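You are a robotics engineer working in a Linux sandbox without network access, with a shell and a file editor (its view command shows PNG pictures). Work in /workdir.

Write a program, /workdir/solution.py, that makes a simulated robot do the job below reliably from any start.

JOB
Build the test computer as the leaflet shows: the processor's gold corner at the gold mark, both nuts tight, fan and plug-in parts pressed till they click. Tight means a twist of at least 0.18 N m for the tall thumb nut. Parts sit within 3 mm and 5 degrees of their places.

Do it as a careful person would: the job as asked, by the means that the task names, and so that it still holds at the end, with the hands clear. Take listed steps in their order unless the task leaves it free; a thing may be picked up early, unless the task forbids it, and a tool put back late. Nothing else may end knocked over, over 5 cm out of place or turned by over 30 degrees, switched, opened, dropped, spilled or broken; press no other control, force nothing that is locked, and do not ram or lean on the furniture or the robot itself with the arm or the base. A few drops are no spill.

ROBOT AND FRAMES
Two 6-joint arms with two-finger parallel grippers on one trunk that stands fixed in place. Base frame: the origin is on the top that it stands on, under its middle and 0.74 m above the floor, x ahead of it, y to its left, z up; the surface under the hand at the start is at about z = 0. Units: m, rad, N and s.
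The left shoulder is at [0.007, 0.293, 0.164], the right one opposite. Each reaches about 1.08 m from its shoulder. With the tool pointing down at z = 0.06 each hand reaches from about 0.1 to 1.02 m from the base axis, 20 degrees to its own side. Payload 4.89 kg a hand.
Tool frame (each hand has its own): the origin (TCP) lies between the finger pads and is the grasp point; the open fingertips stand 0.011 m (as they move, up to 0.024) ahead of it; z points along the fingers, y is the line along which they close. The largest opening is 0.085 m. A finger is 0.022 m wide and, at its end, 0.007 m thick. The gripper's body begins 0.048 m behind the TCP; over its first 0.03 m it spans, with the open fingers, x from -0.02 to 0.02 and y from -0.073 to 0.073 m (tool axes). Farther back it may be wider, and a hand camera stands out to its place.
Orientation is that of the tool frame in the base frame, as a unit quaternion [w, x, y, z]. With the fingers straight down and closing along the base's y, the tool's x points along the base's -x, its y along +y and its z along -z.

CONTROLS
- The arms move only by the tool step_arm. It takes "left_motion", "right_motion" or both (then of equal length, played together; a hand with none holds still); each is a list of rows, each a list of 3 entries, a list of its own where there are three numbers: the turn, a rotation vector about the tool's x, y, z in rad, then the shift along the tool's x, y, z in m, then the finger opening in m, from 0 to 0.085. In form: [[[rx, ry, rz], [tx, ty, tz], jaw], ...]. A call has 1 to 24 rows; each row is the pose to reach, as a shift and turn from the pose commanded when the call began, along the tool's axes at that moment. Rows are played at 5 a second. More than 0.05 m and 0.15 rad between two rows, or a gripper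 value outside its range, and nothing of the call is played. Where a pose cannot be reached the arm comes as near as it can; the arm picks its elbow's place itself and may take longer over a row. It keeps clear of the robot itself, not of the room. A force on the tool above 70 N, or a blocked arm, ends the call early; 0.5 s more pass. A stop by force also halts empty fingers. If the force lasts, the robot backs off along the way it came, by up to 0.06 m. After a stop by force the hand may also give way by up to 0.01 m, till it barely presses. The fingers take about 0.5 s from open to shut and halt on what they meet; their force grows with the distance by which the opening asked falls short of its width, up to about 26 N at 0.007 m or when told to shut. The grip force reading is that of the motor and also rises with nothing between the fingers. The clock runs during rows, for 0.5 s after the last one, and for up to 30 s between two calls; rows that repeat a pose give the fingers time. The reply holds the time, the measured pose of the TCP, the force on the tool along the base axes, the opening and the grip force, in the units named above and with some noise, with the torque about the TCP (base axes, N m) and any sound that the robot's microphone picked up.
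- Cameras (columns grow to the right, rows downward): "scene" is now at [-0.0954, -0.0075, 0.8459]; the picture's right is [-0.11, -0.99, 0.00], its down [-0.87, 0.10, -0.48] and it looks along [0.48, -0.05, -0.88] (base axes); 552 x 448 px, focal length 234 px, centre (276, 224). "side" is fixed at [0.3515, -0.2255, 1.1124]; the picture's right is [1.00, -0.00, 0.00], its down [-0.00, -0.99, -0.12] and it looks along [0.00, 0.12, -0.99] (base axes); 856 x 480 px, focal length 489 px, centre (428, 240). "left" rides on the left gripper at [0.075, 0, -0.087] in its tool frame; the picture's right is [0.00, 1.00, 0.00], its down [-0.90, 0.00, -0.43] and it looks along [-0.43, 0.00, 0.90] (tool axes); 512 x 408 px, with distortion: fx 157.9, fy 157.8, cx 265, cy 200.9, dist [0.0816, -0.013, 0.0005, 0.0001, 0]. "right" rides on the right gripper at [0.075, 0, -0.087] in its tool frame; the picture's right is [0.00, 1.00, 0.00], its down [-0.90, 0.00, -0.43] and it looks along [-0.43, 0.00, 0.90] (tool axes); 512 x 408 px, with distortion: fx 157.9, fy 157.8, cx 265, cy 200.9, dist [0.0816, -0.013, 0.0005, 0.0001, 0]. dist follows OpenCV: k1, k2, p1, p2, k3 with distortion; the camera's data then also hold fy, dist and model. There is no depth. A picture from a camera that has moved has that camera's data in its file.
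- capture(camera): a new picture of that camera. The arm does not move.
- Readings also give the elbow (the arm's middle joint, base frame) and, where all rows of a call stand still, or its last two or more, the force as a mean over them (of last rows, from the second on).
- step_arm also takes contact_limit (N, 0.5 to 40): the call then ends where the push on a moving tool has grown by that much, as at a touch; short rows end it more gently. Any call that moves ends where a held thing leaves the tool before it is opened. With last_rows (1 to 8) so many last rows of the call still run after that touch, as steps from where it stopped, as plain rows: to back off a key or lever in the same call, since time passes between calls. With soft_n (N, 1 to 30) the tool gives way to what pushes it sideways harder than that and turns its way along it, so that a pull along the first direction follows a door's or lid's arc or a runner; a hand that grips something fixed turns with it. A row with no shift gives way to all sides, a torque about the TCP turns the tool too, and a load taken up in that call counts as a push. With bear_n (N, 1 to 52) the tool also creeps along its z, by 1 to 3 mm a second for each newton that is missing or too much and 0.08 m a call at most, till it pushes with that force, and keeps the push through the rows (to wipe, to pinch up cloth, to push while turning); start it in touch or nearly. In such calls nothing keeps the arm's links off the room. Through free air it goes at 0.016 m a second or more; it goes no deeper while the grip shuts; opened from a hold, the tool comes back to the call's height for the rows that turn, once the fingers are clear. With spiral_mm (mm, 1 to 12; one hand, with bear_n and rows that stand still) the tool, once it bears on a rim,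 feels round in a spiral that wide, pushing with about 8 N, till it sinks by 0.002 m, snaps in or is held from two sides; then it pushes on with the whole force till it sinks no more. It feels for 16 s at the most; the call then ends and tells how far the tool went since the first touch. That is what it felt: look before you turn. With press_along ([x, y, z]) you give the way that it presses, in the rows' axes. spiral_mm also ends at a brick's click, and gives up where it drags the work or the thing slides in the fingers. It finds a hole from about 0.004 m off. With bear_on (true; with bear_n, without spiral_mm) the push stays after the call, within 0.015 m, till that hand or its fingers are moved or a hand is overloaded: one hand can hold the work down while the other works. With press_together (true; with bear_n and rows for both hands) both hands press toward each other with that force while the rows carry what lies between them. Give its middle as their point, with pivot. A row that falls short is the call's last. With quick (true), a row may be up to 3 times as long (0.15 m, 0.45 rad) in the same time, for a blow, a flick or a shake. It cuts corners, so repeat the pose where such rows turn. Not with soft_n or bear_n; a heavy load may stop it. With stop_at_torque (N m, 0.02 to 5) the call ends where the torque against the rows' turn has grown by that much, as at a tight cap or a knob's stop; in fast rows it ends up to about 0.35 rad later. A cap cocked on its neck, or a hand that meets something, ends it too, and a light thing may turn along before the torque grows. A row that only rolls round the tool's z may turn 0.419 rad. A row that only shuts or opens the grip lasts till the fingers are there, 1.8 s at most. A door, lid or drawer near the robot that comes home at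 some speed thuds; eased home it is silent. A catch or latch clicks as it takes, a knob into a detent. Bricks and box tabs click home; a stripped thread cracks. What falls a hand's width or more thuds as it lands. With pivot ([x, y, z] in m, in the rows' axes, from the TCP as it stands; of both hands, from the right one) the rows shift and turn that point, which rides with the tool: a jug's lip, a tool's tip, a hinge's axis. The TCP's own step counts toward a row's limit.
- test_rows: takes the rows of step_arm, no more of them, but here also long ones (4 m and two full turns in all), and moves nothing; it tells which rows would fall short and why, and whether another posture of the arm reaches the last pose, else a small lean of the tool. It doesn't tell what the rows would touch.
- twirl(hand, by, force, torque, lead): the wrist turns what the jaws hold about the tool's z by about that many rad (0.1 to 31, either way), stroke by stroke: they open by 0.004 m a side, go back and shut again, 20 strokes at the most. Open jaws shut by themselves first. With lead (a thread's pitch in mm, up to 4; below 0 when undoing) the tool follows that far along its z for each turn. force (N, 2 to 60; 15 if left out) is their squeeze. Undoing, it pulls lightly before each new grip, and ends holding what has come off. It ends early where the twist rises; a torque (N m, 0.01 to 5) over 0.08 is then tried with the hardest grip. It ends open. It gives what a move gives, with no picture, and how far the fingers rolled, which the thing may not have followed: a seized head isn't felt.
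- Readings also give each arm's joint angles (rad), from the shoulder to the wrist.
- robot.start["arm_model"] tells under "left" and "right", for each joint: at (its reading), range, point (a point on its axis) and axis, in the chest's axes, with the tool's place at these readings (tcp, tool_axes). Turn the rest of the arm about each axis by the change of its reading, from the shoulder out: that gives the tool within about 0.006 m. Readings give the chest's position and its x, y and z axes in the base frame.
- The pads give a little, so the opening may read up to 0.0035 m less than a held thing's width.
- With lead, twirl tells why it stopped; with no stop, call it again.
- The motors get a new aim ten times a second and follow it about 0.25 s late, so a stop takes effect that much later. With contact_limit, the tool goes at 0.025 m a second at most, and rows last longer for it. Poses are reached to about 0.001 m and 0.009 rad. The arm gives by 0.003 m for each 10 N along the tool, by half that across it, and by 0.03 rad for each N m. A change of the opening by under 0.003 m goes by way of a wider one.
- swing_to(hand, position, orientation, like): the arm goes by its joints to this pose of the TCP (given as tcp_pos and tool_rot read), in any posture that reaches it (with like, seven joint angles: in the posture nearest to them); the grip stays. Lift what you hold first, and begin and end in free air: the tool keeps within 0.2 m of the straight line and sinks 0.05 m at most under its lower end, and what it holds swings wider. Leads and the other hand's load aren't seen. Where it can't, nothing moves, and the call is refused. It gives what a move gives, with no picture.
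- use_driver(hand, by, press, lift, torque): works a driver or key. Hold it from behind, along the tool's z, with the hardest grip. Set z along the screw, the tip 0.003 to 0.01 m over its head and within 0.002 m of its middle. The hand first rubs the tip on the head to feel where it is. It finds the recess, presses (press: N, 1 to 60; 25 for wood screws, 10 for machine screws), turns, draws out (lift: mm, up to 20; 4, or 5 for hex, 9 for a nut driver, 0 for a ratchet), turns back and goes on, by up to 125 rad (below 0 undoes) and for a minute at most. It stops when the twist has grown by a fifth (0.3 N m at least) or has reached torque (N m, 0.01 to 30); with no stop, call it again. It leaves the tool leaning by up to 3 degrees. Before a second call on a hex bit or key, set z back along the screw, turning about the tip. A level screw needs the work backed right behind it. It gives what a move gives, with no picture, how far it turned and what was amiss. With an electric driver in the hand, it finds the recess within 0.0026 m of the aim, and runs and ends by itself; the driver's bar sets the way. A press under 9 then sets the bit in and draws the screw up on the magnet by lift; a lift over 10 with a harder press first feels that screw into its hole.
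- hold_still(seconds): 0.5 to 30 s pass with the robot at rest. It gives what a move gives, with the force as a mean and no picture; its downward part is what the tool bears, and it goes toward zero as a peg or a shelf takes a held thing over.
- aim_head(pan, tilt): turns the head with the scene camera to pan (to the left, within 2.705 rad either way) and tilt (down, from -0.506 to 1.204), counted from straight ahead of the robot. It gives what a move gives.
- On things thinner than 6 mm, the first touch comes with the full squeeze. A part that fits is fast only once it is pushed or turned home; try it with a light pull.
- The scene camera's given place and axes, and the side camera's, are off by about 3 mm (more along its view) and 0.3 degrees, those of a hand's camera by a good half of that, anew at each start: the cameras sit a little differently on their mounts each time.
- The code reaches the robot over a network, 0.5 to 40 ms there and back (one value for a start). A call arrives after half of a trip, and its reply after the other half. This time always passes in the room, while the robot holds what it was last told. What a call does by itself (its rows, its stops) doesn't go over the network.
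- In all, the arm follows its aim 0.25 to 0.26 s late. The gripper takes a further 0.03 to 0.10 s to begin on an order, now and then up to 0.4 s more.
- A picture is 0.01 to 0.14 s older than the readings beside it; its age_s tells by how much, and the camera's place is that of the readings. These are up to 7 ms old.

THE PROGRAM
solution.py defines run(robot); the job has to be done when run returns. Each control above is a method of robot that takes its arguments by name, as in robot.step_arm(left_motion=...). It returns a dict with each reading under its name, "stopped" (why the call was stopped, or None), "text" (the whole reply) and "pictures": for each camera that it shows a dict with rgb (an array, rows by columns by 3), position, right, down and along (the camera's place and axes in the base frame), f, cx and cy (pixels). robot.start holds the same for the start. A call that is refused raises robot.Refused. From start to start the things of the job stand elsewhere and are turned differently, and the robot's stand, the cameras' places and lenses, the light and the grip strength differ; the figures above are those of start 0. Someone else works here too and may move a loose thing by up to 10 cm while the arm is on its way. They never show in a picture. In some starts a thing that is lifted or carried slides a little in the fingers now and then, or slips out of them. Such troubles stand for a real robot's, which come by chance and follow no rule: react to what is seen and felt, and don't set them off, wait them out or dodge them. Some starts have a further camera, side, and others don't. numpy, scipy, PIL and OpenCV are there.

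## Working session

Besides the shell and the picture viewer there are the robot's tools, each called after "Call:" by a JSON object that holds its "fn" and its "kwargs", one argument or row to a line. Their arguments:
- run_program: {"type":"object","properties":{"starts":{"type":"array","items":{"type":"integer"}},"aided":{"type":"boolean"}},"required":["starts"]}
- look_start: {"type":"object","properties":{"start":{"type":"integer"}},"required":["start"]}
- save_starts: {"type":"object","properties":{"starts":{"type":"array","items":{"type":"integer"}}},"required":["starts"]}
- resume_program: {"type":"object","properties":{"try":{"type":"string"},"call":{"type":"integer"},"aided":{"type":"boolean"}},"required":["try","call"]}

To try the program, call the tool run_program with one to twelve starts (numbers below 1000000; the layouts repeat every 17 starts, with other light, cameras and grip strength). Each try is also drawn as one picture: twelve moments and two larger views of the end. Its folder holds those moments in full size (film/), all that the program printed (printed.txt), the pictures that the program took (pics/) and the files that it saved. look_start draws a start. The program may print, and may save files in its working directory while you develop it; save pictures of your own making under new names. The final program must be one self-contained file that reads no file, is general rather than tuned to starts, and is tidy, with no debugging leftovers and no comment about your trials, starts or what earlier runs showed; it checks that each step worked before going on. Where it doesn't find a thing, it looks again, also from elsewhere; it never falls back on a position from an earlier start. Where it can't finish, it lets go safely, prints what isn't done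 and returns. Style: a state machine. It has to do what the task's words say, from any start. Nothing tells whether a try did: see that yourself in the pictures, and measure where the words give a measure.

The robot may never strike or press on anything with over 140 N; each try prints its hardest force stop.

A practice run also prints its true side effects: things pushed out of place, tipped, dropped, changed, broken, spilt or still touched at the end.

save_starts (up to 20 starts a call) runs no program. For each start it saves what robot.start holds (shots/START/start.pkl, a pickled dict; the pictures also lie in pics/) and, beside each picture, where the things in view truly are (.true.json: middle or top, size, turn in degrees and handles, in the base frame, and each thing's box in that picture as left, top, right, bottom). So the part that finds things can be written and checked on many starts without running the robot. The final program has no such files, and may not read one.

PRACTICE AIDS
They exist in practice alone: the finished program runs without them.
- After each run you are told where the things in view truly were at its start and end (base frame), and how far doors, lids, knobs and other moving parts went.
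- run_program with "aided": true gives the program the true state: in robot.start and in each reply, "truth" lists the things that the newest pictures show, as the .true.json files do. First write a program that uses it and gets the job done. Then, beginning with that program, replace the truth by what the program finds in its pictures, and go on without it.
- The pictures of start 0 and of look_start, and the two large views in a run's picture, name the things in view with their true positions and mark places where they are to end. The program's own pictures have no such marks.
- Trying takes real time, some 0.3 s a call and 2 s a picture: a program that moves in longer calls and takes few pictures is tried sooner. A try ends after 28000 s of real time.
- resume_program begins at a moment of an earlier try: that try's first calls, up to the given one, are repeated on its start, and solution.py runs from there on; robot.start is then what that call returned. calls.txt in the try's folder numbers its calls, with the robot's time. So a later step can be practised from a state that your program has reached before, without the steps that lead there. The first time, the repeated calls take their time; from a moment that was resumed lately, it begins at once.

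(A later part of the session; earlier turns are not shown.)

```bash
cd /workdir; cat src/g_hand.py src/i_cell.py
```

```text
# ----------------------------------------------------------------------------
# The robot
# ----------------------------------------------------------------------------

STIFFNESS = 3.6  # N for each mm that the arm gives
UNSTICKING = np.array([0.25, 0.25, 0.25, 0.6, 0.6, 0.6])  # degrees by which each joint surely moves
SIGNS = np.array(list(itertools.product((-1, 1), repeat=6)))


class Arm:
    """The kinematics of one arm."""

    def __init__(self, model, chest):
        self.moving = [k for k, axis in enumerate(model["axis"]) if any(axis)]
        self.rest = np.array(model["at"])[self.moving]
        self.limits = np.array(model["range"])[self.moving]
        self.points = carry(chest, 1000 * np.array(model["point"])[self.moving])
        self.axes = unit(np.array(model["axis"])[self.moving] @ chest[:3, :3].T)
        tool_axes = Rotation.from_matrix(np.array(model["tool_axes"]).T).as_matrix()
        self.tool = chest @ frame(tool_axes, 1000 * np.array(model["tcp"]))

        foot, shoulder, elbow, wrist, middle, flange = self.points
        across, along = unit(shoulder - foot), self.tool[:3, 2]
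        hinge = flange - 100 * along
        # Foot, shoulder, upper arm, elbow, forearm and three wrist housings, each with the last joint that moves it.
        links = [(0, foot - 164 * Z, foot + 70 * Z, 62, across), (0, foot, shoulder + 65 * across, 58, Z),
                 (1, shoulder, elbow + 131 * across, 48, across), (2, elbow - 35 * across, elbow + 195 * across, 55, elbow - wrist),
                 (2, elbow, wrist, 40, across), (3, wrist - 55 * across, middle, 40, self.axes[4]),
                 (3, middle + 0.55 * (middle - hinge), hinge, 40, across), (4, hinge - 55 * along, flange, 40, self.axes[4])]
        self.link_joints = [link[0] for link in links]
        self.link_boxes = total(beam(start, end, half, half, y_hint=hint) for _, start, end, half, hint in links)

    def motions(self, joints):
        """How the part of the arm beyond each joint has moved from the rest pose."""
        poses = [SAME]
        for angle, point, axis in zip(joints - self.rest, self.points, self.axes):
            rot = cv2.Rodrigues(angle * axis)[0]
            poses.append(poses[-1] @ frame(rot, point - rot @ point))
        return np.array(poses[1:])

    def forward(self, joints):
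        return self.motions(joints)[-1] @ self.tool

    def links(self, joints):
        return self.link_boxes.at(self.motions(joints)[self.link_joints])

    def allows(self, joints):
        inside = (joints > self.limits[:, 0] + 0.08).all() and (joints < self.limits[:, 1] - 0.08).all()
        return inside and 0.4 < joints[2] < 2.69 and 0.4 < joints[4] < np.pi - 0.4

    def solve(self, goal, joints=None):
        """The joints for a pose, near the given ones or in the elbow-up posture; None if it is out of easy reach."""
        afresh = joints is None
        if afresh:
            x, y, _ = goal[:3, 3] - 240 * goal[:3, 2] - self.points[0]
            if np.hypot(x, y) < 150:
                return None
            joints = np.array([self.axes[0, 2] * np.arctan2(y, x) - np.arcsin(134 / np.hypot(x, y)), 0.2, 1.9, 2.1, 1.57, 0])
            joints[5] = (self.axes[5] @ self.tool[:3, 2]) * np.radians(untwist(inverse(self.forward(joints)) @ goal)[5])
        for _ in range(30):
            motions = self.motions(joints)
            tool = motions[-1] @ self.tool
            error = np.r_[(goal[:3, 3] - tool[:3, 3]) / 300, cv2.Rodrigues(goal[:3, :3] @ tool[:3, :3].T)[0].ravel()]
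            if norm(error) < 1e-3:
                if afresh:
                    joints[5] = (joints[5] + np.pi) % (2 * np.pi) - np.pi
                return joints if self.allows(joints) else None
            axes = np.einsum("nij,nj->ni", motions[:, :3, :3], self.axes)
            points = np.einsum("nij,nj->ni", motions[:, :3, :3], self.points) + motions[:, :3, 3]
            slopes = np.c_[np.cross(axes, tool[:3, 3] - points) / 300, axes].T
            step = np.linalg.solve(slopes.T @ slopes + 1e-4 * np.eye(len(joints)), slopes.T @ error)
            joints = joints + step * min(1, 0.5 / abs(step).max())
        return None

    def swing(self, start, end, step=46.0):
        """Rows, as joints, that turn all joints evenly from start to end."""
        probes = [self.forward(start + (end - start) * share) for share in np.linspace(0, 1, 7)]
        distance, angle = np.max([apart(one, two) for one, two in zip(probes, probes[1:])], 0)
        count = int(np.ceil(6 * max(distance / step, angle / 8.2, 0.1)))
        return [start + (end - start) * k / count for k in range(1, count + 1)]

    def line(self, start, goal):
        """The joints along a straight line from a posture to a pose, or None."""
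        path, tool = [start], self.forward(start)
        for pose in straight(tool, goal, 35) if apart(tool, goal)[0] > 8 else []:
            path.append(self.solve(pose, path[-1]))
            if path[-1] is None:
                return None
        return path


class Hand:
    """One arm with its gripper and camera."""

    def __init__(self, rig, side, start):
        self.rig, self.side = rig, side
        self.sign = 1 if side == "left" else -1
        chest = frame(np.array(start["chest axes"]).T, 1000 * np.array(start["chest position"]))
        self.arm = Arm(start["arm_model"][side], chest)
        self.read(start)
        self.aim, self.jaw = self.tool, min(self.opening, WIDE)
        self.mount = MOUNT
        self.white = None     # how the kitting board's grey looks to its camera
        self.camera_biases = []
        self.part = None      # what it holds,
        self.carried = None   # that part's pose in the tool's frame,
        self.grip = None      # and the grip that it took
        self.home = shift(300, 360 * self.sign, 280) @ DOWN
        self.home_joints = self.arm.solve(self.home)
        self.home_body = self.arm.links(self.home_joints) + hand_boxes(WIDE).at(self.home)

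    def read(self, reply):
        w, x, y, z = reply[self.side + "_tool_rot"]
        self.tool = frame(Rotation.from_quat([x, y, z, w]).as_matrix(), 1000 * np.array(reply[self.side + "_tcp_pos"]))
        self.opening = 1000 * reply[self.side + "_opening"]
        self.force = np.array(reply.get(self.side + "_mean force", reply[self.side + "_force"]))
        self.torque = np.array(reply[self.side + "_torque"])
        self.joints = np.array(reply[self.side + "_joint angles"])[self.arm.moving]

    @property
    def other(self):
        return self.rig.right if self is self.rig.left else self.rig.left

    @property
    def holding(self):
        return self.part is not None and self.opening > 0.7

    def pinches(self, grip):
        """Whether the opening is what this grip should give."""
        return self.opening > 0.7 and abs(self.opening - grip.width) < 3.6

    @property
    def load(self):
        """The pose of the part that it holds."""
        return self.tool @ self.carried

    def gripper(self, opening=None):
        """The gripper and its load, in the tool's frame."""
        boxes = hand_boxes(round(min(WIDE, self.opening if opening is None else opening), 1))
        return boxes + self.part.design.shape.boxes.at(self.carried) if self.part else boxes

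    def body(self):
        return self.arm.links(self.joints) + self.gripper().at(self.tool)

    def rows(self, poses):
        steps = [untwist(inverse(self.aim) @ pose) for pose in poses]
        return [[np.radians(step[3:]).tolist(), (step[:3] / 1000).tolist(), self.jaw / 1000] for step in steps]

    def play(self, poses, **options):
        """Pass through the poses, one a row. Returns why the arm stopped, or None."""
        for first in range(0, len(poses), 24):
            some = poses[first:first + 24]
            reply = self.rig.call("step_arm", **{self.side + "_motion": self.rows(some)}, **options)
            stopped = reply["stopped"] or ("out of reach" if "out of reach" in reply["text"] else None)
            if stopped:
                self.aim = nearest_between(self.aim, some[-1], self.tool) if "row's line" in stopped else self.tool
                return stopped
            distance, angle = apart(self.tool, some[-1])
            self.aim = self.tool if norm(self.force) < 3 and (distance > 3 or angle > 1.5) else some[-1]
        return None

    def move(self, goal, step=45.0, wait=0, **options):
        """Go straight to a pose."""
        return self.play(straight(self.aim, goal, step) + [goal] * wait, **options)

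    def offset(self, goal, points):
        """How far the tool's points are, along each axis, from where a pose has them."""
        return abs(carry(self.tool, points) - carry(goal, points)).max(0)

    def settle(self, goal, points, tolerance):
        """Bring the tool's points to where a pose has them.

        The joints stick and can't make very small steps, so each try begins with a step aside.
        """
        self.move(goal, 8, wait=1)
        errors, here = [], self.arm.forward(self.joints)
        steps = [difference(self.arm.forward(self.joints + np.radians(signs * UNSTICKING)), here) for signs in SIGNS]
        steps = sorted((step for step in steps if 0 < step[2] < 6), key=lambda step: norm(step[:2]))[:6]
        for attempt, step in enumerate(2 * steps):
            if (self.offset(goal, points) < np.multiply(tolerance, 1 + attempt / 10)).all():
                break
            errors.append(difference(self.aim, self.tool))
            aim = nudged(goal, np.sum(errors, 0) / (len(errors) + 2))
            self.play([nudged(aim, step)] * 2 + [aim] * 2)

    def lift(self, height, step=10.0, **options):
        return self.move(raised(self.aim, height), step, **options)

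    def advance(self, distance, step=10.0, **options):
        return self.move(self.aim @ shift(0, 0, distance), step, **options)

    def roll(self, angle, **options):
        """Turn about the tool's z by so many radians."""
        count = int(np.ceil(abs(angle) / 0.41))
        return self.play([self.aim @ turn(Z, np.degrees(angle * k / count)) for k in range(1, count + 1)], **options)

    def bear(self, force, rows=3, **options):
        """Press straight down with a force, which stays after the call."""
        reply = self.rig.call("step_arm", **{self.side + "_motion": self.rows([self.aim] * rows)},
                              bear_n=force, press_along=(-self.aim[2, :3]).tolist(), **options)
        if reply["stopped"]:
            self.aim = self.tool
        else:
            line = self.tool if options else self.aim
            self.aim = raised(line, self.tool[2, 3] - line[2, 3] - reply[self.side + "_force"][2] / STIFFNESS)

    def ease(self):
        """Take the push off."""
        if self.tool[2, 3] - self.aim[2, 3] > 0.7:
            self.lift(self.tool[2, 3] - self.aim[2, 3] - 0.4, 3)

    def set_jaw(self, opening):
        self.jaw = float(np.clip(opening, 0, WIDE))
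        self.play([self.aim] * 2)

    def take(self, part, grip, pose):
        """Note that the fingers have shut on a part at a pose; they draw it to their middle."""
        slip = untwist(inverse(self.tool) @ pose @ grip.pose) * (1, 0, 1, 0, 1, 0)
        self.part, self.grip, self.carried = part, grip, twist(slip) @ inverse(grip.pose)

    def present_grip(self):
        return Grip(inverse(self.carried), self.grip.width, self.grip.core, 0)

    def let_go(self, opening, distance=45):
        self.set_jaw(opening)
        self.part = None
        self.advance(-distance)

    def look(self):
        picture = self.rig.robot.capture(camera=self.side)["pictures"][self.side]
        # The picture's own pose is the steadier reading, but has a constant offset from the tool's.
        stated = picture_pose(picture) @ inverse(MOUNT)
        self.camera_biases.append(difference(self.tool, stated))
        tool = nudged(stated, np.median(self.camera_biases, 0))
        return View(picture, self, tool, self.other.arm.links(self.other.joints) + self.arm.links(self.joints)[:4])


def picture_pose(picture):
    axes = np.column_stack([picture["right"], picture["down"], picture["along"]])
    return frame(Rotation.from_matrix(axes).as_matrix(), 1000 * np.asarray(picture["position"]))


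def straight(start, goal, step=45.0):
    """Rows along the straight line from start to goal."""
    six = difference(goal, start)
    count = int(max(1, np.ceil(norm(six[:3]) / step - 1e-6), np.ceil(norm(six[3:]) / 8.2)))
    return [nudged(start, six * k / count) for k in range(1, count + 1)]


def nearest_between(start, end, pose):
    six = difference(end, start)
    return nudged(start, six * np.clip(difference(pose, start)[:3] @ six[:3] / (six[:3] @ six[:3] + 1e-6), 0, 1))


class Rig:
    """The robot with its two hands."""

    def __init__(self, robot):
        self.robot = robot
        self.left, self.right = self.hands = [Hand(self, side, robot.start) for side in ("left", "right")]
        self.heard = []

    def call(self, control, **arguments):
        reply = getattr(self.robot, control)(**arguments)
        for hand in self.hands:
            hand.read(reply)
        if reply.get("heard"):
            self.heard.append(str(reply["heard"]))
        return reply

    def has_heard(self, sound):
        return any(sound in sounds for sounds in self.heard)


# ----------------------------------------------------------------------------
# Moving and looking
# ----------------------------------------------------------------------------

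FLAT = np.array([1, 1, 0.01, 0.01, 0.01, 0.3])


class Cell:
    """The robot at its bench: it goes about safely and keeps its knowledge of the bench up to date."""

    def __init__(self, robot):
        self.rig, self.bench = Rig(robot), Bench()
        self.hands = self.rig.hands

    def follow(self, hand, rows, opening=None):
        if opening is not None:
            hand.jaw = opening
        if hand.play(rows) or max(apart(hand.tool, rows[-1])) > 12 or hand.aim is not rows[-1] and hand.move(rows[-1]):
            raise Trouble(f"the {hand.side} hand was stopped on its way")

    def go(self, hand, goal, opening=None):
        rows = route(hand, goal, self.bench.things(), opening)
        if rows is None:
            raise Trouble(f"no free way for the {hand.side} hand")
        self.follow(hand, rows, opening)

    def park(self, hand):
        if max(apart(hand.aim, hand.home)) > 5:
            self.go(hand, hand.home)

    def look_from(self, hand, poses):
        self.park(hand.other)
        views = []
        for pose in poses:
            rows = route(hand, pose, self.bench.things(), WIDE)
            if rows:
                self.follow(hand, rows, WIDE)
                views.append(hand.look())
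        return views

    def free(self, hand, pose):
        joints = hand.arm.solve(pose)
        return joints is not None and clearance(hand, joints, hand.gripper(WIDE), self.bench.things() + hand.other.home_body) > 15

    def nearer_hands(self, point):
        return sorted(self.hands, key=lambda hand: -hand.sign * point[1])

    # The bench as a whole

    def find_mainboard(self):
        """Find the mainboard and the leaflet from high up. Returns the views."""
        poses = [shift(x, y, 0) @ turn(Z, yaw) for x in range(150, 500, 8) for y in range(-240, 241, 8) for yaw in range(-24, 25, 6)]
        for x, y, z in ((300, 190, 300), (380, 190, 340), (300, 300, 380)):
            for hand in sorted(self.hands, key=lambda hand: -abs(hand.aim[1, 3])):
                above = raised(hand.aim, max(0, z - hand.aim[2, 3]))
                self.follow(hand, straight(hand.aim, above) + straight(above, shift(x, y * hand.sign, z) @ DOWN))
            views = [hand.look() for hand in self.hands]
            for view in views:
                view.hand.white = view.grey()
            merit, board = best_of(MAINBOARD, poses, views)
            if merit > 0.5:
                self.bench.kit = self.bench.board = fit(MAINBOARD, board, views, 5 * FLAT, (5, 3, 2, 1.5))[0]
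                self.find_leaflet(views)
                return views
        raise Trouble("the mainboard is not to be seen")

    def find_leaflet(self, views):
        poses = [self.bench.kit @ shift(x, y, 0) @ turn(Z, yaw) @ LEAN
                 for x in range(170, 350, 6) for y in range(-180, 181, 6) for yaw in range(-12, 13, 3)]
        _, pose = best_of(LEAFLET, poses, views)
        self.bench.leaflet = fit(LEAFLET, pose, views, 5 * FLAT, (5, 3, 2), pivot=pose @ inverse(LEAN))[0] @ inverse(LEAN)

    def overview_poses(self, hand, ahead=(110, -50)):
        """A zigzag over the hand's half of the bench, from the middle outward."""
        poses = []
        for k, y in enumerate(range(50, 500, 100)):
            options = (overhead(carry(self.bench.kit, (ahead[(k + (hand.sign < 0)) % 2] + extra, y * hand.sign, 170)), yaw * hand.sign)
                       for yaw in (-90, 0) for extra in (0, 40, 80, -40, 120))
            poses += itertools.islice((pose for pose in options if self.free(hand, pose)), 1)
        return poses

    def board_poses(self, hand):
        """Views of the mainboard from three sides."""
        return [overhead(carry(self.bench.board, (x, y * hand.sign, 105)), yaw * hand.sign, 15)
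                for x, y, yaw in ((0, -45, 80), (-20, 0, 0), (0, 45, -90))]

    def calibrate(self, close_views, other_views):
        """Find at once where the mainboard lies and how the cameras sit on the hands. Returns how well that agrees."""
        own = [fit(MAINBOARD, self.bench.board, [view], (3, 3, 3, 0.3, 0.3, 0.7), (6, 4, 2, 1.5))[0] for view in close_views]
        board = nudged(self.bench.board, np.mean([difference(pose, self.bench.board) for pose in own], 0) * (1, 1, 0, 0, 0, 1))

        def mount_at(numbers, hand):
            return hand.mount @ twist(numbers[6:12] if hand.sign > 0 else numbers[12:])

        def local_pose(numbers, view, _):
            return inverse(view.tool @ mount_at(numbers, view.hand)) @ board @ twist(numbers[:6])

        sightings = [(view, MAINBOARD) for view in close_views + other_views]
        slack = np.r_[0.8 * FLAT, [2, 2, 2.5, 0.2, 0.2, 0.2] * 2]
        numbers, agreement = max((adjust(sightings, local_pose, slack, (6, 4, 3, 2, 1.5)) for _ in range(2)), key=lambda pair: pair[1])
        self.bench.kit = self.bench.board = board @ twist(numbers[:6])
        for hand in self.hands:
            hand.mount = mount_at(numbers, hand)
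        return agreement

    def guesses(self, part, views, places, wariness):
        """Where the part may lie, the likeliest first."""
        feet = total(rod(hand.arm.points[0] * (1, 1, 0), hand.arm.points[0], 85) for hand in self.hands)
        others = total(other.boxes for other in self.bench.parts if other is not part and other.pose is not None)
        found, taken = [], list(part.decoys)
        for merit, pose in search(part.design, views, self.bench.things(part) + feet, places, wariness):
            middle = carry(pose, part.design.middle)
            if merit > 0.3 and others.distances(middle[None]).min(initial=9) > 3 and all(norm(middle - one) > 12 for one in taken):
                found.append(pose)
                taken.append(middle)
        return found

    def take_stock(self, views, thorough):
        """Find all parts that are still to be fitted: in their holders, or lying about."""
        bench = self.bench
        waiting = sorted((part for part in bench.parts if not part.fitted), key=lambda part: -part.design.size.prod())
        for part in waiting:
            part.pose = None if part.holder is None else bench.kit @ part.holder
            if thorough and part.pose is not None and likeness(part.design.shape, part.pose[None], views, 1.2)[0] < 0.3:
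                part.pose = None
        for part in waiting:
            if part.pose is None:
                places = carry(bench.kit, grid_of((0, 0), 290, 550))
                if not thorough:
                    covered = MAINBOARD.boxes[:1].at(bench.board) + total(one.boxes for one in waiting if one.pose is not None
                                                                           and one.holder is None)
                    places = places[Floor(covered).under(places[:, 0], places[:, 1]) == 0]
                part.pose = next(iter(self.guesses(part, views, places, 0.05 if thorough else 0.25)), None)

    def look_over_bench(self, ahead):
        return [view for hand in self.hands for view in self.look_from(hand, self.overview_poses(hand, ahead))]

    def look_round(self, point):
        """Views of what lies within a hand's breadth of a point."""
        hand = self.nearer_hands(point)[0]
        poses = []
        for x, y in ((-55, -55), (55, -55), (55, 55), (-55, 55)):
            options = (overhead((point[0] + share * x, point[1] + share * y, height), yaw * hand.sign)
                       for share in (1, 0.3) for height in (130, 180) for yaw in (0, -90, 90, 180))
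            poses += itertools.islice((pose for pose in options if self.free(hand, pose)), 1)
        return self.look_from(hand, poses)

    # One part

    def close_views(self, part):
        for hand in self.nearer_hands(part.middle):
            poses = viewpoints(hand, self.bench, part)
            if poses:
                return self.look_from(hand, poses)
        return []

    def measure(self, part, pose, views):
        """The likeness and the exact pose of a part that lies about at the given pose."""
        design, shape = part.design, part.design.shape
        screens = self.bench.things(part).near(carry(pose, shape.middle), 120)
        spin = 0.01 if design is NUT else 4
        pose, agreement = fit(shape, pose, views, (2, 2, 2, 4, 4, spin), (3, 2, 1.5, 1.2), screens, pose @ shift(*shape.middle))
        level = levelled(design, pose)
        if apart(level, pose)[1] < 13:
            level, level_agreement = fit(shape, level, views, (2, 2, 2, 0.01, 0.01, 2), (2, 1.5, 1.2), screens)
            if level_agreement > agreement - 0.04:
                pose = level
        return likeness(shape, pose[None], views, screens=screens)[0], pose

    def measure_near(self, part, pose, views, others=()):
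        """Like measure, for a part that may be some millimetres from the pose, or at one of the other poses."""
        climbed = climb(part.design.shape, [pose[None]], views, (2, 2, 3, 5, 5, 4))[0][1]
        return max((self.measure(part, rival, views) for rival in (pose, climbed, *others)), key=lambda pair: pair[0])

    def recognise(self, part, views):
        """Measure a part in close views of the place where it is thought to be. Tells whether it is there."""
        design = part.design
        stowed = part.holder is not None and max(apart(part.pose, self.bench.kit @ part.holder)) < 6
        merit, pose = self.measure_near(part, part.pose, views, () if stowed else self.guesses(part, views, grid_of(part.middle, 20, 20), 0.03)[:2])
        if merit < 0.6:
            return False
        guises = [pose] + [pose @ guise for guise in design.guises]
        if design is PROCESSOR:
            scores = [goldness(guise, views) for guise in guises]
        else:
            scores = [legibility(design.shape, guise, views, self.bench.things(part)) - 0.1 * (guise is not pose) for guise in guises]
        best = guises[np.argmax(scores)]
        part.pose = pose if best is pose else self.measure(part, best, views)[1]
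        return True

    def measure_neighbours(self, part, views):
        for other in self.bench.parts:
            if other is not part and other.pose is not None and other.holder is None and not other.fitted:
                if norm(other.middle - part.middle) < 70 + max(other.design.size) / 2:
                    merit, pose = self.measure(other, climb(other.design.shape, [other.pose[None]], views, (3, 3, 3, 6, 6, 6))[0][1], views)
                    if merit > 0.7:
                        other.pose = pose

    def measure_load(self, hand, views):
        """Find how the part sits in the fingers; the first view is the hand's own. Tells whether it is there."""
        design, tool = hand.part.design, views[0].tool
        pivot = tool @ shift(0, 0, tip_depth(hand.opening) - 4)
        spin = np.r_[0, 0, 0, 15 * design.rolls * abs(hand.carried[:3, 2])]
        known = tool @ hand.carried
        slid = climb(design.shape, [known[None]], views, (4, 0.2, 4, 0.5, 8, 0.5) + spin,
                     pivot=carry(inverse(known), pivot[:3, 3]), axes=tool[:3, :3])[0][1]
        screens = self.bench.things().near(pivot[:3, 3], 200)
        pose, agreement = max((fit(design.shape, pose, views, (1.5, 0.4, 1.5, 1, 3, 1) + spin, (4, 2, 1.5, 1.2), screens, pivot)
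                               for pose in (known, slid)), key=lambda pair: pair[1])
        hand.carried = inverse(tool) @ pose
        return agreement > 0.3

    def measure_board(self, views):
        """The mainboard has a little play on the kitting board."""
        screens = total(part.boxes for part in self.bench.parts if part.pose is not None)
        screens += total(hand.part.design.shape.boxes.at(hand.load) for hand in self.hands if hand.part)
        board, agreement = fit(MAINBOARD, self.bench.board, views, FLAT, (2.5, 1.5, 1.2), screens)
        if agreement > 0.5:
            self.bench.move_board(board)

    def watch(self, hand, drop):
        """Bring a hand to where it sees what the other one holds. Tells whether there is such a place."""
        if hand.jaw > 0:
            hand.set_jaw(0)
        for pose in itertools.islice(watchpoints(hand, self.bench, drop), 12):
            rows = route(hand, pose, self.bench.things(), inventive=False)
            if rows:
                self.follow(hand, rows)
                return True
        return False
```

```bash
cd /workdir; cat src/d_models.py src/e_parts.py src/f_find.py
```

```text
# ----------------------------------------------------------------------------
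# The kit. Fixed things are given in the frame of the mainboard: its middle on the table, with the base's axes.
# ----------------------------------------------------------------------------

CORNERS = list(itertools.product((-1, 1), repeat=2))
MEMORY_ROWS = (-58, -78, -98, -118)
STUDS = ((35, 75), (35, -19))


def around(middle, size):
    return middle - size / 2, middle + size / 2


def socket(shape, x, y, outer, mouth, top, colour):
    shape.box(around(x, outer[0]), around(y, outer[1]), (20, top), colour)
    shape.outline(around(x, mouth[0]), around(y, mouth[1]), [top])


def mainboard_shape():
    shape = Shape(step=3.0, face_step=10.0).box((-85, 85), (-125, 125), (18, 20), GREEN, weight=0.3)
    for row, colour in zip(MEMORY_ROWS, (RED, BLUE, RED, BLUE)):
        socket(shape, 2, row, (132, 8.15), (128.6, 3.8), 27, colour)
        for end in (-67.8, 71.8):
            shape.box(around(end, 4.4), around(row, 5.9), (20, 33.7))
    socket(shape, -30, 45, (9, 48), (4.5, 43), 30, DARK)
    socket(shape, -71, 35, (25, 92), (21.4, 88.4), 29, None)
    socket(shape, 26.7, 115.8, (77.4, 19.4), (72, 14.1), 46, DARK)
    shape.box(around(-61, 14), around(-33, 16), (20, 29))
    for y in (-29, -37):
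        shape.outline(around(-61, 4.7), around(y, 4.7), [29])
    shape.box(around(35, 36.6), around(28, 36.6), (20, 26), GREY)
    for i, j in CORNERS:
        shape.box(sorted((35 + 19.5 * i, 35 + 23.25 * i)), sorted((28 + 11.75 * j, 28 + 23.25 * j)), (20, 33.7), weight=0.5)
        shape.box(sorted((35 + 11.75 * i, 35 + 23.25 * i)), sorted((28 + 19.5 * j, 28 + 23.25 * j)), (20, 33.7), weight=0.5)
    for x, y in STUDS:
        shape.cylinder(x, y, 5.5, (20, 39)).cylinder(x, y, 2.9, (39, 55.5))
    shape.box(around(-18, 22), around(-28, 22), (20, 21.6), DARK)
    shape.box(around(-55, 14), around(105, 14), (20, 21.6), DARK)
    return shape


def kit_shape():
    """The kitting board with its holders."""
    shape = Shape(step=4.0, face_step=20.0).box(around(45, 300), around(0, 760), (0, 8), GREY, weight=0.5)
    shape.box((-90, 90), (-130, 130), (8, 18), weight=0)
    for i, j in CORNERS:
        shape.box(sorted((91 * i, 97 * i)), sorted((105 * j, 137 * j)), (8, 22), weight=0)
        shape.box(sorted((65 * i, 97 * i)), sorted((131 * j, 137 * j)), (8, 22), weight=0)
    holders = [(10, 225, 39.5, 39.5, 17.6), (10, 340, 31.6, 31.6, 17.5), (-65, 330, 15.7, 23.6, 19), (120, 325, 84, 26.6, 28),
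               (105, -215, 17, 96.5, 30), (140, -320, 24, 59, 12.3)] + [(-15, -190 - 40 * k, 145.5, 18, 22) for k in range(4)]
    for x, y, length, width, top in holders:
        shape.box(around(x, length), around(y, width), (8, top))
    for y in (190, 260):
        shape.box(around(-65, 26), around(y, 26), (8, 18), weight=0)
    for y in (190, 250):
        shape.cylinder(85, y, 2.8, (8, 26.6))
    return shape


LEAN = turn(Y, 27)


def leaflet_shape():
    """The leaflet, which leans back on a strut; the origin is the middle of its foot."""
    shape = Shape(step=6.0, face_step=25.0).box((0, 2), around(0, 420), (0, 297), GREY)
    return shape


BENCH = (block((-378, 462), (-600, 600), (-50, 0)) + block((464, 600), (-900, 1500), (0, 1500))
         + block((-900, 600), (-750, -615), (0, 1500)) + block((-200, 462), (640, 1500), (0, 280)))
MAST = (rod((0, 0, 0), (0, 0, 60), 55) + block((-90, 78), (-28, 28), (60, 105)) + beam((-70, 0, 100), (-95, 0, 800), 25, 25))


GOLD_CORNER = np.array([(-13, 13, 4.8), (-13, 10, 4.8), (-10, 13, 4.8)])


def processor_shape():
    shape = Shape(1.5, 1.5).box(around(0, 37.8), around(0, 37.8), (0, 1.6), GREEN)
    return shape.box(around(0, 30.8), around(0, 30.8), (1.6, 4.8), GREY)


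def copper_shape():
    return Shape().box(around(0, 37.4), around(0, 37.4), (0, 8), COPPER)


def cooler_shape():
    shape = Shape(2.0, 5.0).box(around(0, 50), around(0, 50), (0, 30.2), METAL, weight=0.7).hatch((-22, 22), (-22, 22), 30.2)
    for side in (-1, 1):
        shape.box(around(0, 21.7), sorted((25 * side, 56.8 * side)), (0, 5), METAL)
        shape.ring(0, 47 * side, 5, 3.8, weight=3).ring(0, 47 * side, 0, 3.8, -1, weight=3)
    for i, j in CORNERS:
        shape.cylinder(20 * i, 20 * j, 1.5, (30, 37.3), weight=1.5)
    return shape


def nut_shape():
    shape = Shape(1.5, 1.5).cylinder(0, 0, 12.4, (27.6, 38), GREY).cylinder(0, 0, 5.8, (0, 27.6), GREY)
    return shape.ring(0, 0, 38, 3.5, weight=2).paint((-2, 2), (-2, 2), (37, 39), DARK, 8)


def fan_shape():
    shape = Shape().box(around(0, 49.8), around(0, 49.8), (0, 15), DARK).ring(0, 0, 15, 23, weight=0.3)
    return shape.ring(0, 0, 15, 8.05).paint((-6, 6), (-6, 6), (14.9, 16), GREY, 3)


def memory_shape(colour):
    shape = Shape(3.0, 4.0).box(around(0, 126), around(0, 5.8), (5, 33.4), colour)
    shape.box(around(0, 133), around(0, 1.3), (4.7, 31.6), weight=0.5).box(around(0, 125), around(0, 1.3), (0, 4.7), GOLD, weight=0.5)
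    shape.outline((-25, 25), [-2.9], (12, 27), -Y).paint((-25, 25), (-3, -2.8), (12, 27), GREY)
    return shape.lettering((-30, 30), [-2.9], (16, 25), -Y)


def card_shape():
    shape = Shape().box(around(0, 1.6), around(0, 80), (8, 53), GREEN).box(around(0, 1.6), around(0, 40), (0, 8), GOLD)
    return shape.box((-2.4, 2.4), (-18.5, 6.5), (31.8, 51.9), DARK).box((-13, -0.8), (20, 40), (34, 50), GREY)


def buzzer_shape():
    shape = Shape(1.2, 2.0).cylinder(0, 0, 8.2, (7.6, 22.4), DARK)
    return shape.cylinder(0, 3.9, 0.9, (0, 7.6)).cylinder(0, -3.9, 0.9, (0, 7.6))


def battery_shape():
    return Shape(2.5, 4.0).box(around(0, 17.2), around(0, 83.7), (0.8, 20.2), CYAN).lettering((-2.25, 2.25), (-21, 21), [20.5], Z)


def disk_shape():
    shape = Shape(3.0, 6.0).box(around(0, 69), around(0, 11.8), (0.5, 99.3), GREY)
    return shape.lettering((-20, 16), [-5.9], (67, 88), -Y).lettering((-16, 20), [5.9], (67, 88), Y)


# ----------------------------------------------------------------------------
# The parts, and the ways to hold them
# ----------------------------------------------------------------------------

def flat_holds(xs, ys, zs, across="xy"):
    """Places to pinch a box; the jaws close along each hold's y."""
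    whole = block(xs, ys, zs)
    ways = {"x": turn(Z, 90), "y": SAME, "z": turn(X, 90)}
    return total(Boxes(whole.poses @ ways[axis], abs(whole.halves @ ways[axis][:3, :3])) for axis in across)


def round_holds(radius, zs):
    return total(block((-1, 1), (-radius, radius), zs).at(turn(Z, angle)) for angle in range(0, 180, 15))


class Grip:
    """The tool's pose in the part's frame, the width and middle of what it pinches, and a cost for weak or lopsided holds."""

    def __init__(self, pose, width, core, cost):
        self.pose, self.width, self.core, self.cost = pose, width, core, cost


def grips_on(pose, half, middle):
    section = np.array([(x, 0, z) for x in spread(-half[0], half[0], 1) for z in spread(-half[2], half[2], 1)])
    width = round(2 * half[1], 1)
    for square, slant in itertools.product((0, 90, 180, 270), (0, -20, 20, 45)):
        facing = pose @ turn(Y, square + slant)
        points = carry(turn(Y, -square - slant), section)
        side = points[:, 0].max()
        offsets = list(np.linspace(10 - side, side - 10, 1 + 2 * min(3, int((side - 10) / 5)))) if side > 15 else [0]
        for offset in offsets + ([-side - 5, side + 5] if 4 < side < 15 else []):
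            strip = points[abs(points[:, 0] - offset) < 11]
            entry = strip[:, 2].min() - 0.5
            for depth in (2.5, 4, 6, 8.5, 12, 17, 24):
                touched = strip[strip[:, 2] < entry + depth]
                breadth, _, bite = np.ptp(touched, axis=0) + 1
                if depth < bite + 4.5:
                    lever = carry(inverse(facing), middle) - touched.mean(0)
                    cost = (0.12 * abs(slant) + 0.12 * abs(lever[0]) + 0.04 * abs(lever[2]) + 20 / depth + 4 / bite
                            + 15 / np.hypot(breadth, bite) + 0.15 * (depth - bite))
                    tool = facing @ shift(offset, 0, entry + depth - tip_depth(width))
                    yield from (Grip(tool @ turn(Z, flip), width, pose[:3, 3], cost) for flip in (0, 180))


def corner_grips(width, depth, cost):
    """Slanted grips on a square plate with only the corners of the fingers, which reach down to the given depth."""
    tool = shift(0, 0, depth) @ DOWN @ turn(Y, 45) @ shift(11, 0, -tip_depth(width))
    return [Grip(turn(Z, yaw) @ tool, width, np.array([0, 0, depth + 2.3]), cost) for yaw in (0, 90, 180, 270)]


LAID, CLICKED, SCREWED = range(3)


class Design:
    """A kind of part.

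    holds: where it may be pinched; turns: under how many turns about its upright it is the same;
    rests: how it may lie, the likeliest first; fastening: what keeps it in its seat;
    lead: how far above its seat it may first touch; entered: below which height it is past the rim;
    leeway: how far its top may be beside its place; rolls: whether it is round about its upright;
    guises: turns about its middle that change only its print; special: further grips.
    """

    def __init__(self, shape, holds, turns, rests, fastening, lead, entered, leeway=3.5, rolls=False, guises=(), special=()):
        self.shape, self.holds, self.rests, self.fastening = shape, holds, rests, fastening
        self.lead, self.entered, self.leeway, self.rolls, self.special = lead, entered, leeway, rolls, list(special)
        self.turns = [turn(Z, 360 * k / turns) for k in range(turns)]
        self.middle, self.size = shape.middle, shape.size
        self.guises = [shift(*self.middle) @ guise @ shift(*-self.middle) for guise in guises]
        self.foot = np.array([(i, j, 0) for i, j in CORNERS]) * 0.35 * self.size
        self.top = (self.middle + self.size / 2) * Z
        self.crown = self.top + self.foot * (not rolls)

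    def grips(self):
        every = [grip for pose, half in zip(self.holds.poses, self.holds.halves) for grip in grips_on(pose, half, self.middle)]
        return sorted(every + self.special, key=lambda grip: grip.cost)

    def from_above(self, width, bite):
        """Upright grips on the middle of its top, turned four ways."""
        tool = shift(*self.top) @ DOWN @ shift(0, 0, bite - tip_depth(width))
        return [Grip(tool @ turn(Z, yaw), width, self.top - Z, 0) for yaw in (0, 90, 180, 270)]


UPRIGHT, UPTURNED = SAME, turn(Y, 180)
ON_EDGE_OR_FLAT = [UPRIGHT, turn(X, 90), turn(X, -90)]
MEMORY_HOLDS = flat_holds(around(0, 126), around(0, 5.8), (7, 33.4), "y") + flat_holds(around(0, 126), around(0, 4), (0, 33.4), "z")
CARD_HOLDS = (flat_holds(around(0, 4.8), (-18.5, 6.5), (32, 53), "x") + flat_holds(around(0, 1.6), (-40, -19), (8, 53), "x")
              + total(flat_holds(around(0, 1.6), ys, (8, 53), "z") for ys in ((25, 40), (-40, -25))))
PROCESSOR_HOLDS = flat_holds(around(0, 37.8), around(0, 37.8), (0, 1.6)) + flat_holds(around(0, 30.8), around(0, 30.8), (1.6, 4.8))
NUT_HEAD = 25.4

PROCESSOR = Design(processor_shape(), PROCESSOR_HOLDS, 1, [UPRIGHT, UPTURNED], LAID, 9, 1.8,
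                   guises=[turn(Z, 90), turn(Z, 180), turn(Z, 270)], special=corner_grips(37.8, -2, 1) + corner_grips(30.8, 2.1, 5))
COPPER_BLOCK = Design(copper_shape(), flat_holds(around(0, 37.4), around(0, 37.4), (5.5, 8)), 4, [UPRIGHT], LAID, 4, 0.9)
COOLER = Design(cooler_shape(), flat_holds(around(0, 50), around(0, 50), (0, 30)), 2, [UPRIGHT], LAID, 18, 1.8)
NUT = Design(nut_shape(), round_holds(NUT_HEAD / 2, (28, 38)), 12, [UPRIGHT, turn(X, 77), UPTURNED], SCREWED, 11, 7.5, rolls=True)
FAN = Design(fan_shape(), flat_holds(around(0, 50), around(0, 50), (0, 15)), 4, [UPRIGHT, UPTURNED], CLICKED, 7, 5.2)
RED_MEMORY, BLUE_MEMORY = (Design(memory_shape(colour), MEMORY_HOLDS, 1, ON_EDGE_OR_FLAT, CLICKED, 10, 11, 1.9, guises=[turn(Z, 180)])
                           for colour in (RED, BLUE))
CARD = Design(card_shape(), CARD_HOLDS, 1, [turn(X, 9) @ turn(Y, -90), turn(Y, 90)], CLICKED, 9, 6.6, 3.0)
BUZZER = Design(buzzer_shape(), round_holds(8.3, (8, 22.4)), 2, [turn(Y, 90), UPTURNED], CLICKED, 8, 6.5, rolls=True)
BATTERY = Design(battery_shape(), flat_holds(around(0, 18), around(0, 85), (0, 21), "xz"), 2, [UPRIGHT, turn(Y, 90), turn(Y, -90)],
                 LAID, 9, 1.8, guises=[turn(Y, 90), turn(Y, -90), turn(Y, 180)])
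DISK = Design(disk_shape(), flat_holds(around(0, 70), around(0, 12), (0, 100), "yx"), 1, ON_EDGE_OR_FLAT, CLICKED, 26, 15, 4.5,
              guises=[turn(X, 180)])


class Part:
    """One part: its seat on the mainboard, its holder if it comes in one, and where it is now (None: not known)."""

    def __init__(self, name, design, seat, holder=None):
        self.name, self.design, self.seat = name, design, shift(*seat)
        self.holder = holder and shift(*holder)
        self.pose = None
        self.fast = False  # it has clicked, or has been screwed tight
        self.fitted = False
        self.straightenings = 0
        self.decoys = []  # places where something only looked like it

    @property
    def boxes(self):
        return self.design.shape.boxes.at(self.pose)

    @property
    def middle(self):
        return carry(self.pose, self.design.middle)

    @property
    def top(self):
        return self.boxes.bounds()[1][:, 2].max()


def parts_list():
    """The parts in the leaflet's order."""
    memory = zip((RED_MEMORY, BLUE_MEMORY) * 2, MEMORY_ROWS, (-230, -190, -270, -310))
    return [Part("processor", PROCESSOR, (35, 28, 26), (-65, 190, 18)),
            Part("copper block", COPPER_BLOCK, (35, 28, 31), (-65, 260, 18)),
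            Part("cooler", COOLER, (35, 28, 39)),
            *(Part(f"nut {k + 1}", NUT, (x, y, 44)) for k, (x, y) in enumerate(STUDS)),
            Part("fan", FAN, (35, 28, 69)),
            *(Part(f"memory module {k + 1}", design, (2, row, 22), (-15, y, 8)) for k, (design, row, y) in enumerate(memory)),
            Part("network card", CARD, (-30, 45, 22)),
            Part("buzzer", BUZZER, (-61, -33, 21)),
            Part("battery", BATTERY, (-71, 35, 20)),
            Part("disk drive", DISK, (26.7, 115.8, 20), (120, 325, 8))]


# ----------------------------------------------------------------------------
# Finding things
# ----------------------------------------------------------------------------

def middles_of(shape, poses):
    return poses[..., :3, :3] @ shape.middle + poses[..., :3, 3]


def likeness(shape, poses, views, blur=0.7, count=90, screens=None):
    """For each of many poses: how much the views look as if the shape were there. About 1 is a good likeness."""
    middles = middles_of(shape, poses)
    _, _, usual_length, usual_area = shape.sketch(np.argmax(abs(DIRECTIONS) @ (1 / shape.size)), count)
    evidence, weights = np.zeros(len(poses)), np.full(len(poses), 0.03)
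    for view in views:
        distances = norm(middles - view.eye)
        chosen = np.nonzero((distances < 320 + max(shape.size)) & ((middles - view.eye) @ view.pose[:3, 2] > 0.45 * distances))[0]
        for some in np.array_split(chosen, len(chosen) // 500 + 1) if len(chosen) else []:
            local = (inverse(view.pose) @ poses[some])[:, :3].astype(np.float32)
            sights = np.einsum("ni,nij->nj", view.eye - middles[some], poses[some, :3, :3])
            directions, which = np.unique(np.argmax(sights.astype(np.float32) @ DIRECTIONS.T, 1), return_inverse=True)
            points, colours, lengths, areas = (np.array(many)[which] for many in zip(*(shape.sketch(k, count) for k in directions)))
            spots, cells = view.cells(local[:, :, :3] @ points + local[:, :, 3:])
            shown = view.clear.take(cells)
            if screens is not None:
                spots_3d = (poses[some, :3, :3] @ points + poses[some, :3, 3:]).transpose(0, 2, 1)
                shown = shown * view.sees(spots_3d.reshape(-1, 3), screens).reshape(shown.shape)
            on_edges, on_faces, outside = (slice(0, count), slice(2 * count, 3 * count), slice(3 * count, None))
            along = (spots[:, count:2 * count] - spots[:, on_edges]) ** 2
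            edges = (shown[:, on_edges] * (view.grain(blur).take(cells[:, on_edges]) * along.conj()).real / (abs(along) + 1e-6)).mean(1)
            faces, beside = ((shown[:, where] * view.colours.take(cells[:, where] * view.colours.shape[2] + colour)).mean(1, dtype=np.float32)
                             for where, colour in ((on_faces, colours), (outside, shape.colour)))
            edges_seen, faces_seen = shown[:, on_edges].mean(1), shown[:, on_faces].mean(1)
            score = (1.6 * (edges - 0.1 * edges_seen) * np.sqrt(lengths / usual_length)
                     + (faces - 0.45 * faces_seen - 0.4 * beside) * np.sqrt(areas / usual_area))
            weight = (200 / distances[some]) ** 2 * edges_seen
            evidence[some] += weight * np.maximum(score, 0.3 * score)
            weights[some] += weight * edges_seen
    return evidence / weights


def jiggled(poses, pivot, slack, axes=SAME[:3, :3]):
    """Each pose shifted and turned by chance about its own pivot point, along the given axes."""
    steps = CHANCE.normal(size=(len(poses), 2, 3)) * np.reshape(slack, (2, 3)) * CHANCE.uniform(0.1, 1.3, (len(poses), 2, 1))
    moved = poses.copy()
    moved[:, :3, :3] = Rotation.from_rotvec(steps[:, 1] @ axes.T, degrees=True).as_matrix() @ poses[:, :3, :3]
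    moved[:, :3, 3] += (poses[:, :3, :3] - moved[:, :3, :3]) @ pivot + steps[:, 0] @ axes.T
    return moved


def climb(shape, crowds, views, slack, cost=None, pivot=None, axes=SAME[:3, :3]):
    """Improve rival crowds of poses by ever smaller chance steps, dropping the worse crowds on the way.

    Returns pairs of a merit (the likeness less the cost) and a pose, the best first.
    """
    pivot = shape.middle if pivot is None else pivot
    for scale, blur, count, keep, rivals in ((1, 2.2, 36, 24, 10), (0.6, 1.2, 60, 16, 5), (0.25, 0.7, 90, 8, 5)):
        young = np.array(crowds)
        crowds, scores = young[:, :0], np.zeros((len(young), 0))
        for generation in range(5):
            flat = young.reshape(-1, 4, 4)
            merit = likeness(shape, flat, views, blur, count) - (cost(flat) if cost else 0)
            crowds, scores = np.concatenate([crowds, young], 1), np.c_[scores, merit.reshape(len(young), -1)]
            best = np.arange(len(young))[:, None], np.argsort(-scores, 1)[:, :keep]
            crowds, scores = crowds[best], scores[best]
            parents = crowds[:, np.arange(120 + 500 // len(crowds)) % crowds.shape[1]]
            young = jiggled(parents.reshape(-1, 4, 4), pivot, np.multiply(slack, scale * 0.85 ** generation), axes).reshape(parents.shape)
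        leading = np.argsort(-scores[:, 0])[:rivals]
        crowds, scores = crowds[leading], scores[leading]
    return list(zip(scores[:, 0], crowds[:, 0]))


class Floor:
    """A map of how high the known things reach, in cells of 2 mm."""

    def __init__(self, things):
        self.heights = np.zeros((800, 800), np.float32)
        for corners in sorted(things.corners(), key=lambda corners: corners[:, 2].max()):
            if corners[:, 2].min() < 58 and corners[:, 2].max() > 0:
                outline = cv2.convexHull((corners[:, 1::-1] / 2 + 400).round().astype(np.int32))
                cv2.fillConvexPoly(self.heights, outline, corners[:, 2].max())
        self.heights = cv2.erode(self.heights, np.ones((3, 3)))

    def under(self, x, y):
        return self.heights[tuple(np.clip(value / 2 + 400.5, 0, 799).astype(np.int32) for value in (x, y))]

    def sunk(self, shape, poses):
        """How far the shape would have to rise to rest on the things."""
        hull = shape.edges[::len(shape.edges) // 100 + 1, :3].T.astype(np.float32)
        x, y, z = np.moveaxis(poses[:, :3, :3].astype(np.float32) @ hull + poses[:, :3, 3:].astype(np.float32), 1, 0)
        return (self.under(x, y) - z).max(1)


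def search(design, views, things, places, wariness):
    """The likeliest poses of a part that lies at one of the places, each with its merit.

    wariness: what is taken off where the part does not lie in its usual way.
    """
    shape, floor = design.shape, Floor(things)
    places = places[floor.under(places[:, 0], places[:, 1]) < 90]
    middles = places + (floor.under(places[:, 0], places[:, 1]) + 0.6 * min(shape.size))[:, None] * Z
    hints = np.zeros((2, len(places)))
    for view in views:
        busy = np.minimum(1, 6 * cv2.blur(abs(view.grain(0.7)), (21, 21)))
        tinted = np.minimum(1, 2 * cv2.blur(view.colours[..., shape.colour].astype(np.float32), (11, 11)))
        both = np.dstack([busy * tinted, view.clear]).astype(np.float32)
        hints += view.sample(both, view.project(middles)).T * (200 / norm(middles - view.eye)) ** 3
    odds = (hints[0] / (hints[1] + 0.1)) ** 2 + 1e-4
    count = 15000 + 3 * len(places)

    shares = 0.4 ** np.arange(len(design.rests))
    poses = np.array(design.rests)[CHANCE.choice(len(shares), count, p=shares / shares.sum())]
    tilts = CHANCE.normal(size=(count, 3)) * (1, 1, 0) * CHANCE.choice((0, 0, 10, 30), (count, 1))
    spins = Rotation.from_rotvec(CHANCE.uniform(0, 360, (count, 1)) * Z, degrees=True) * Rotation.from_rotvec(tilts, degrees=True)
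    poses[:, :3, :3] = spins.as_matrix() @ poses[:, :3, :3]
    poses[:, :3, 3] = places[CHANCE.choice(len(places), count, p=odds / odds.sum())] - poses[:, :3, :3] @ shape.middle
    poses[:, :2, 3] += CHANCE.uniform(-2.5, 2.5, (count, 2))
    poses[:, 2, 3] += np.concatenate([floor.sunk(shape, some) for some in np.array_split(poses, count // 2000)])

    scores, middles, crowds = likeness(shape, poses, views, 2.2, 20), middles_of(shape, poses), []
    for _ in range(6 + min(20, len(places) // 200)):
        near = np.nonzero(norm(middles - middles[np.argmax(scores)]) < 6 + 0.15 * max(shape.size))[0]
        crowds.append(poses[np.resize(near[np.argsort(-scores[near])], 100)])
        scores[near] -= 0.25

    def oddness(poses):
        unusual = np.argmax(poses[:, 2, :3] @ np.array(design.rests)[:, 2, :3].T, 1) > 0
        aloft = np.maximum(middles_of(shape, poses)[:, 2] - 30, 0)
        return 0.05 * np.clip(abs(floor.sunk(shape, poses)) - 0.7, 0, 8) + 0.006 * aloft + wariness * unusual

    return climb(shape, crowds, views, (4, 4, 4, 10, 10, 10), oddness)


def best_of(shape, poses, views):
    """The likeness and the pose of the likeliest among many."""
    scores = likeness(shape, np.array(poses), views, 2.2, 120)
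    return scores.max(), poses[np.argmax(scores)]


def goldness(pose, views):
    """How yellow the processor's gold corner would be at this pose."""
    colours = [view.sample(view.rgb, view.project(carry(pose, GOLD_CORNER))).mean(0) / view.hand.white + 0.05 for view in views]
    return sum(np.log(red / blue) for red, _, blue in colours)


def legibility(shape, pose, views, screens):
    """Above 0 where the views show print at the places that this pose gives it, below 0 where those are plain."""
    score = 0.0
    for (grid, normal), view in itertools.product(shape.prints, views):
        grid = carry(pose, grid)
        facing = unit(view.eye - grid.mean((0, 1))) @ pose[:3, :3] @ normal
        seen = view.sees(grid.reshape(-1, 3), screens).reshape(grid.shape[:2])
        colours = np.where(seen[..., None], np.log(view.sample(view.rgb, view.project(grid)) + 15), np.nan)
        bends = np.concatenate([norm(one[:-4] - 2 * one[2:-2] + one[4:]).ravel() for one in (colours, colours.swapaxes(0, 1))])
        if facing > 0.15 and np.isfinite(bends).sum() > 10:
            score += facing * seen.mean() * np.clip(np.nanmean(bends) / 0.1 - 1.8, -1, 1)
    return score


def levelled(design, pose):
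    """The pose turned about its top till the part would rest on level ground."""
    up = pose[:3, :3] @ max((rest[2, :3] for rest in design.rests), key=lambda up: up @ pose[2, :3])
    top = carry(pose, design.middle) + up * (abs(up @ pose[:3, :3]) @ design.size) / 2
    return shift(*top) @ turn(unit(np.cross(up, Z)), np.degrees(np.arccos(min(1, up[2])))) @ shift(*-top) @ pose


def grid_of(middle, half_x, half_y):
    return np.array([(middle[0] + x, middle[1] + y, 0) for x in spread(-half_x, half_x, 5) for y in spread(-half_y, half_y, 5)])
```

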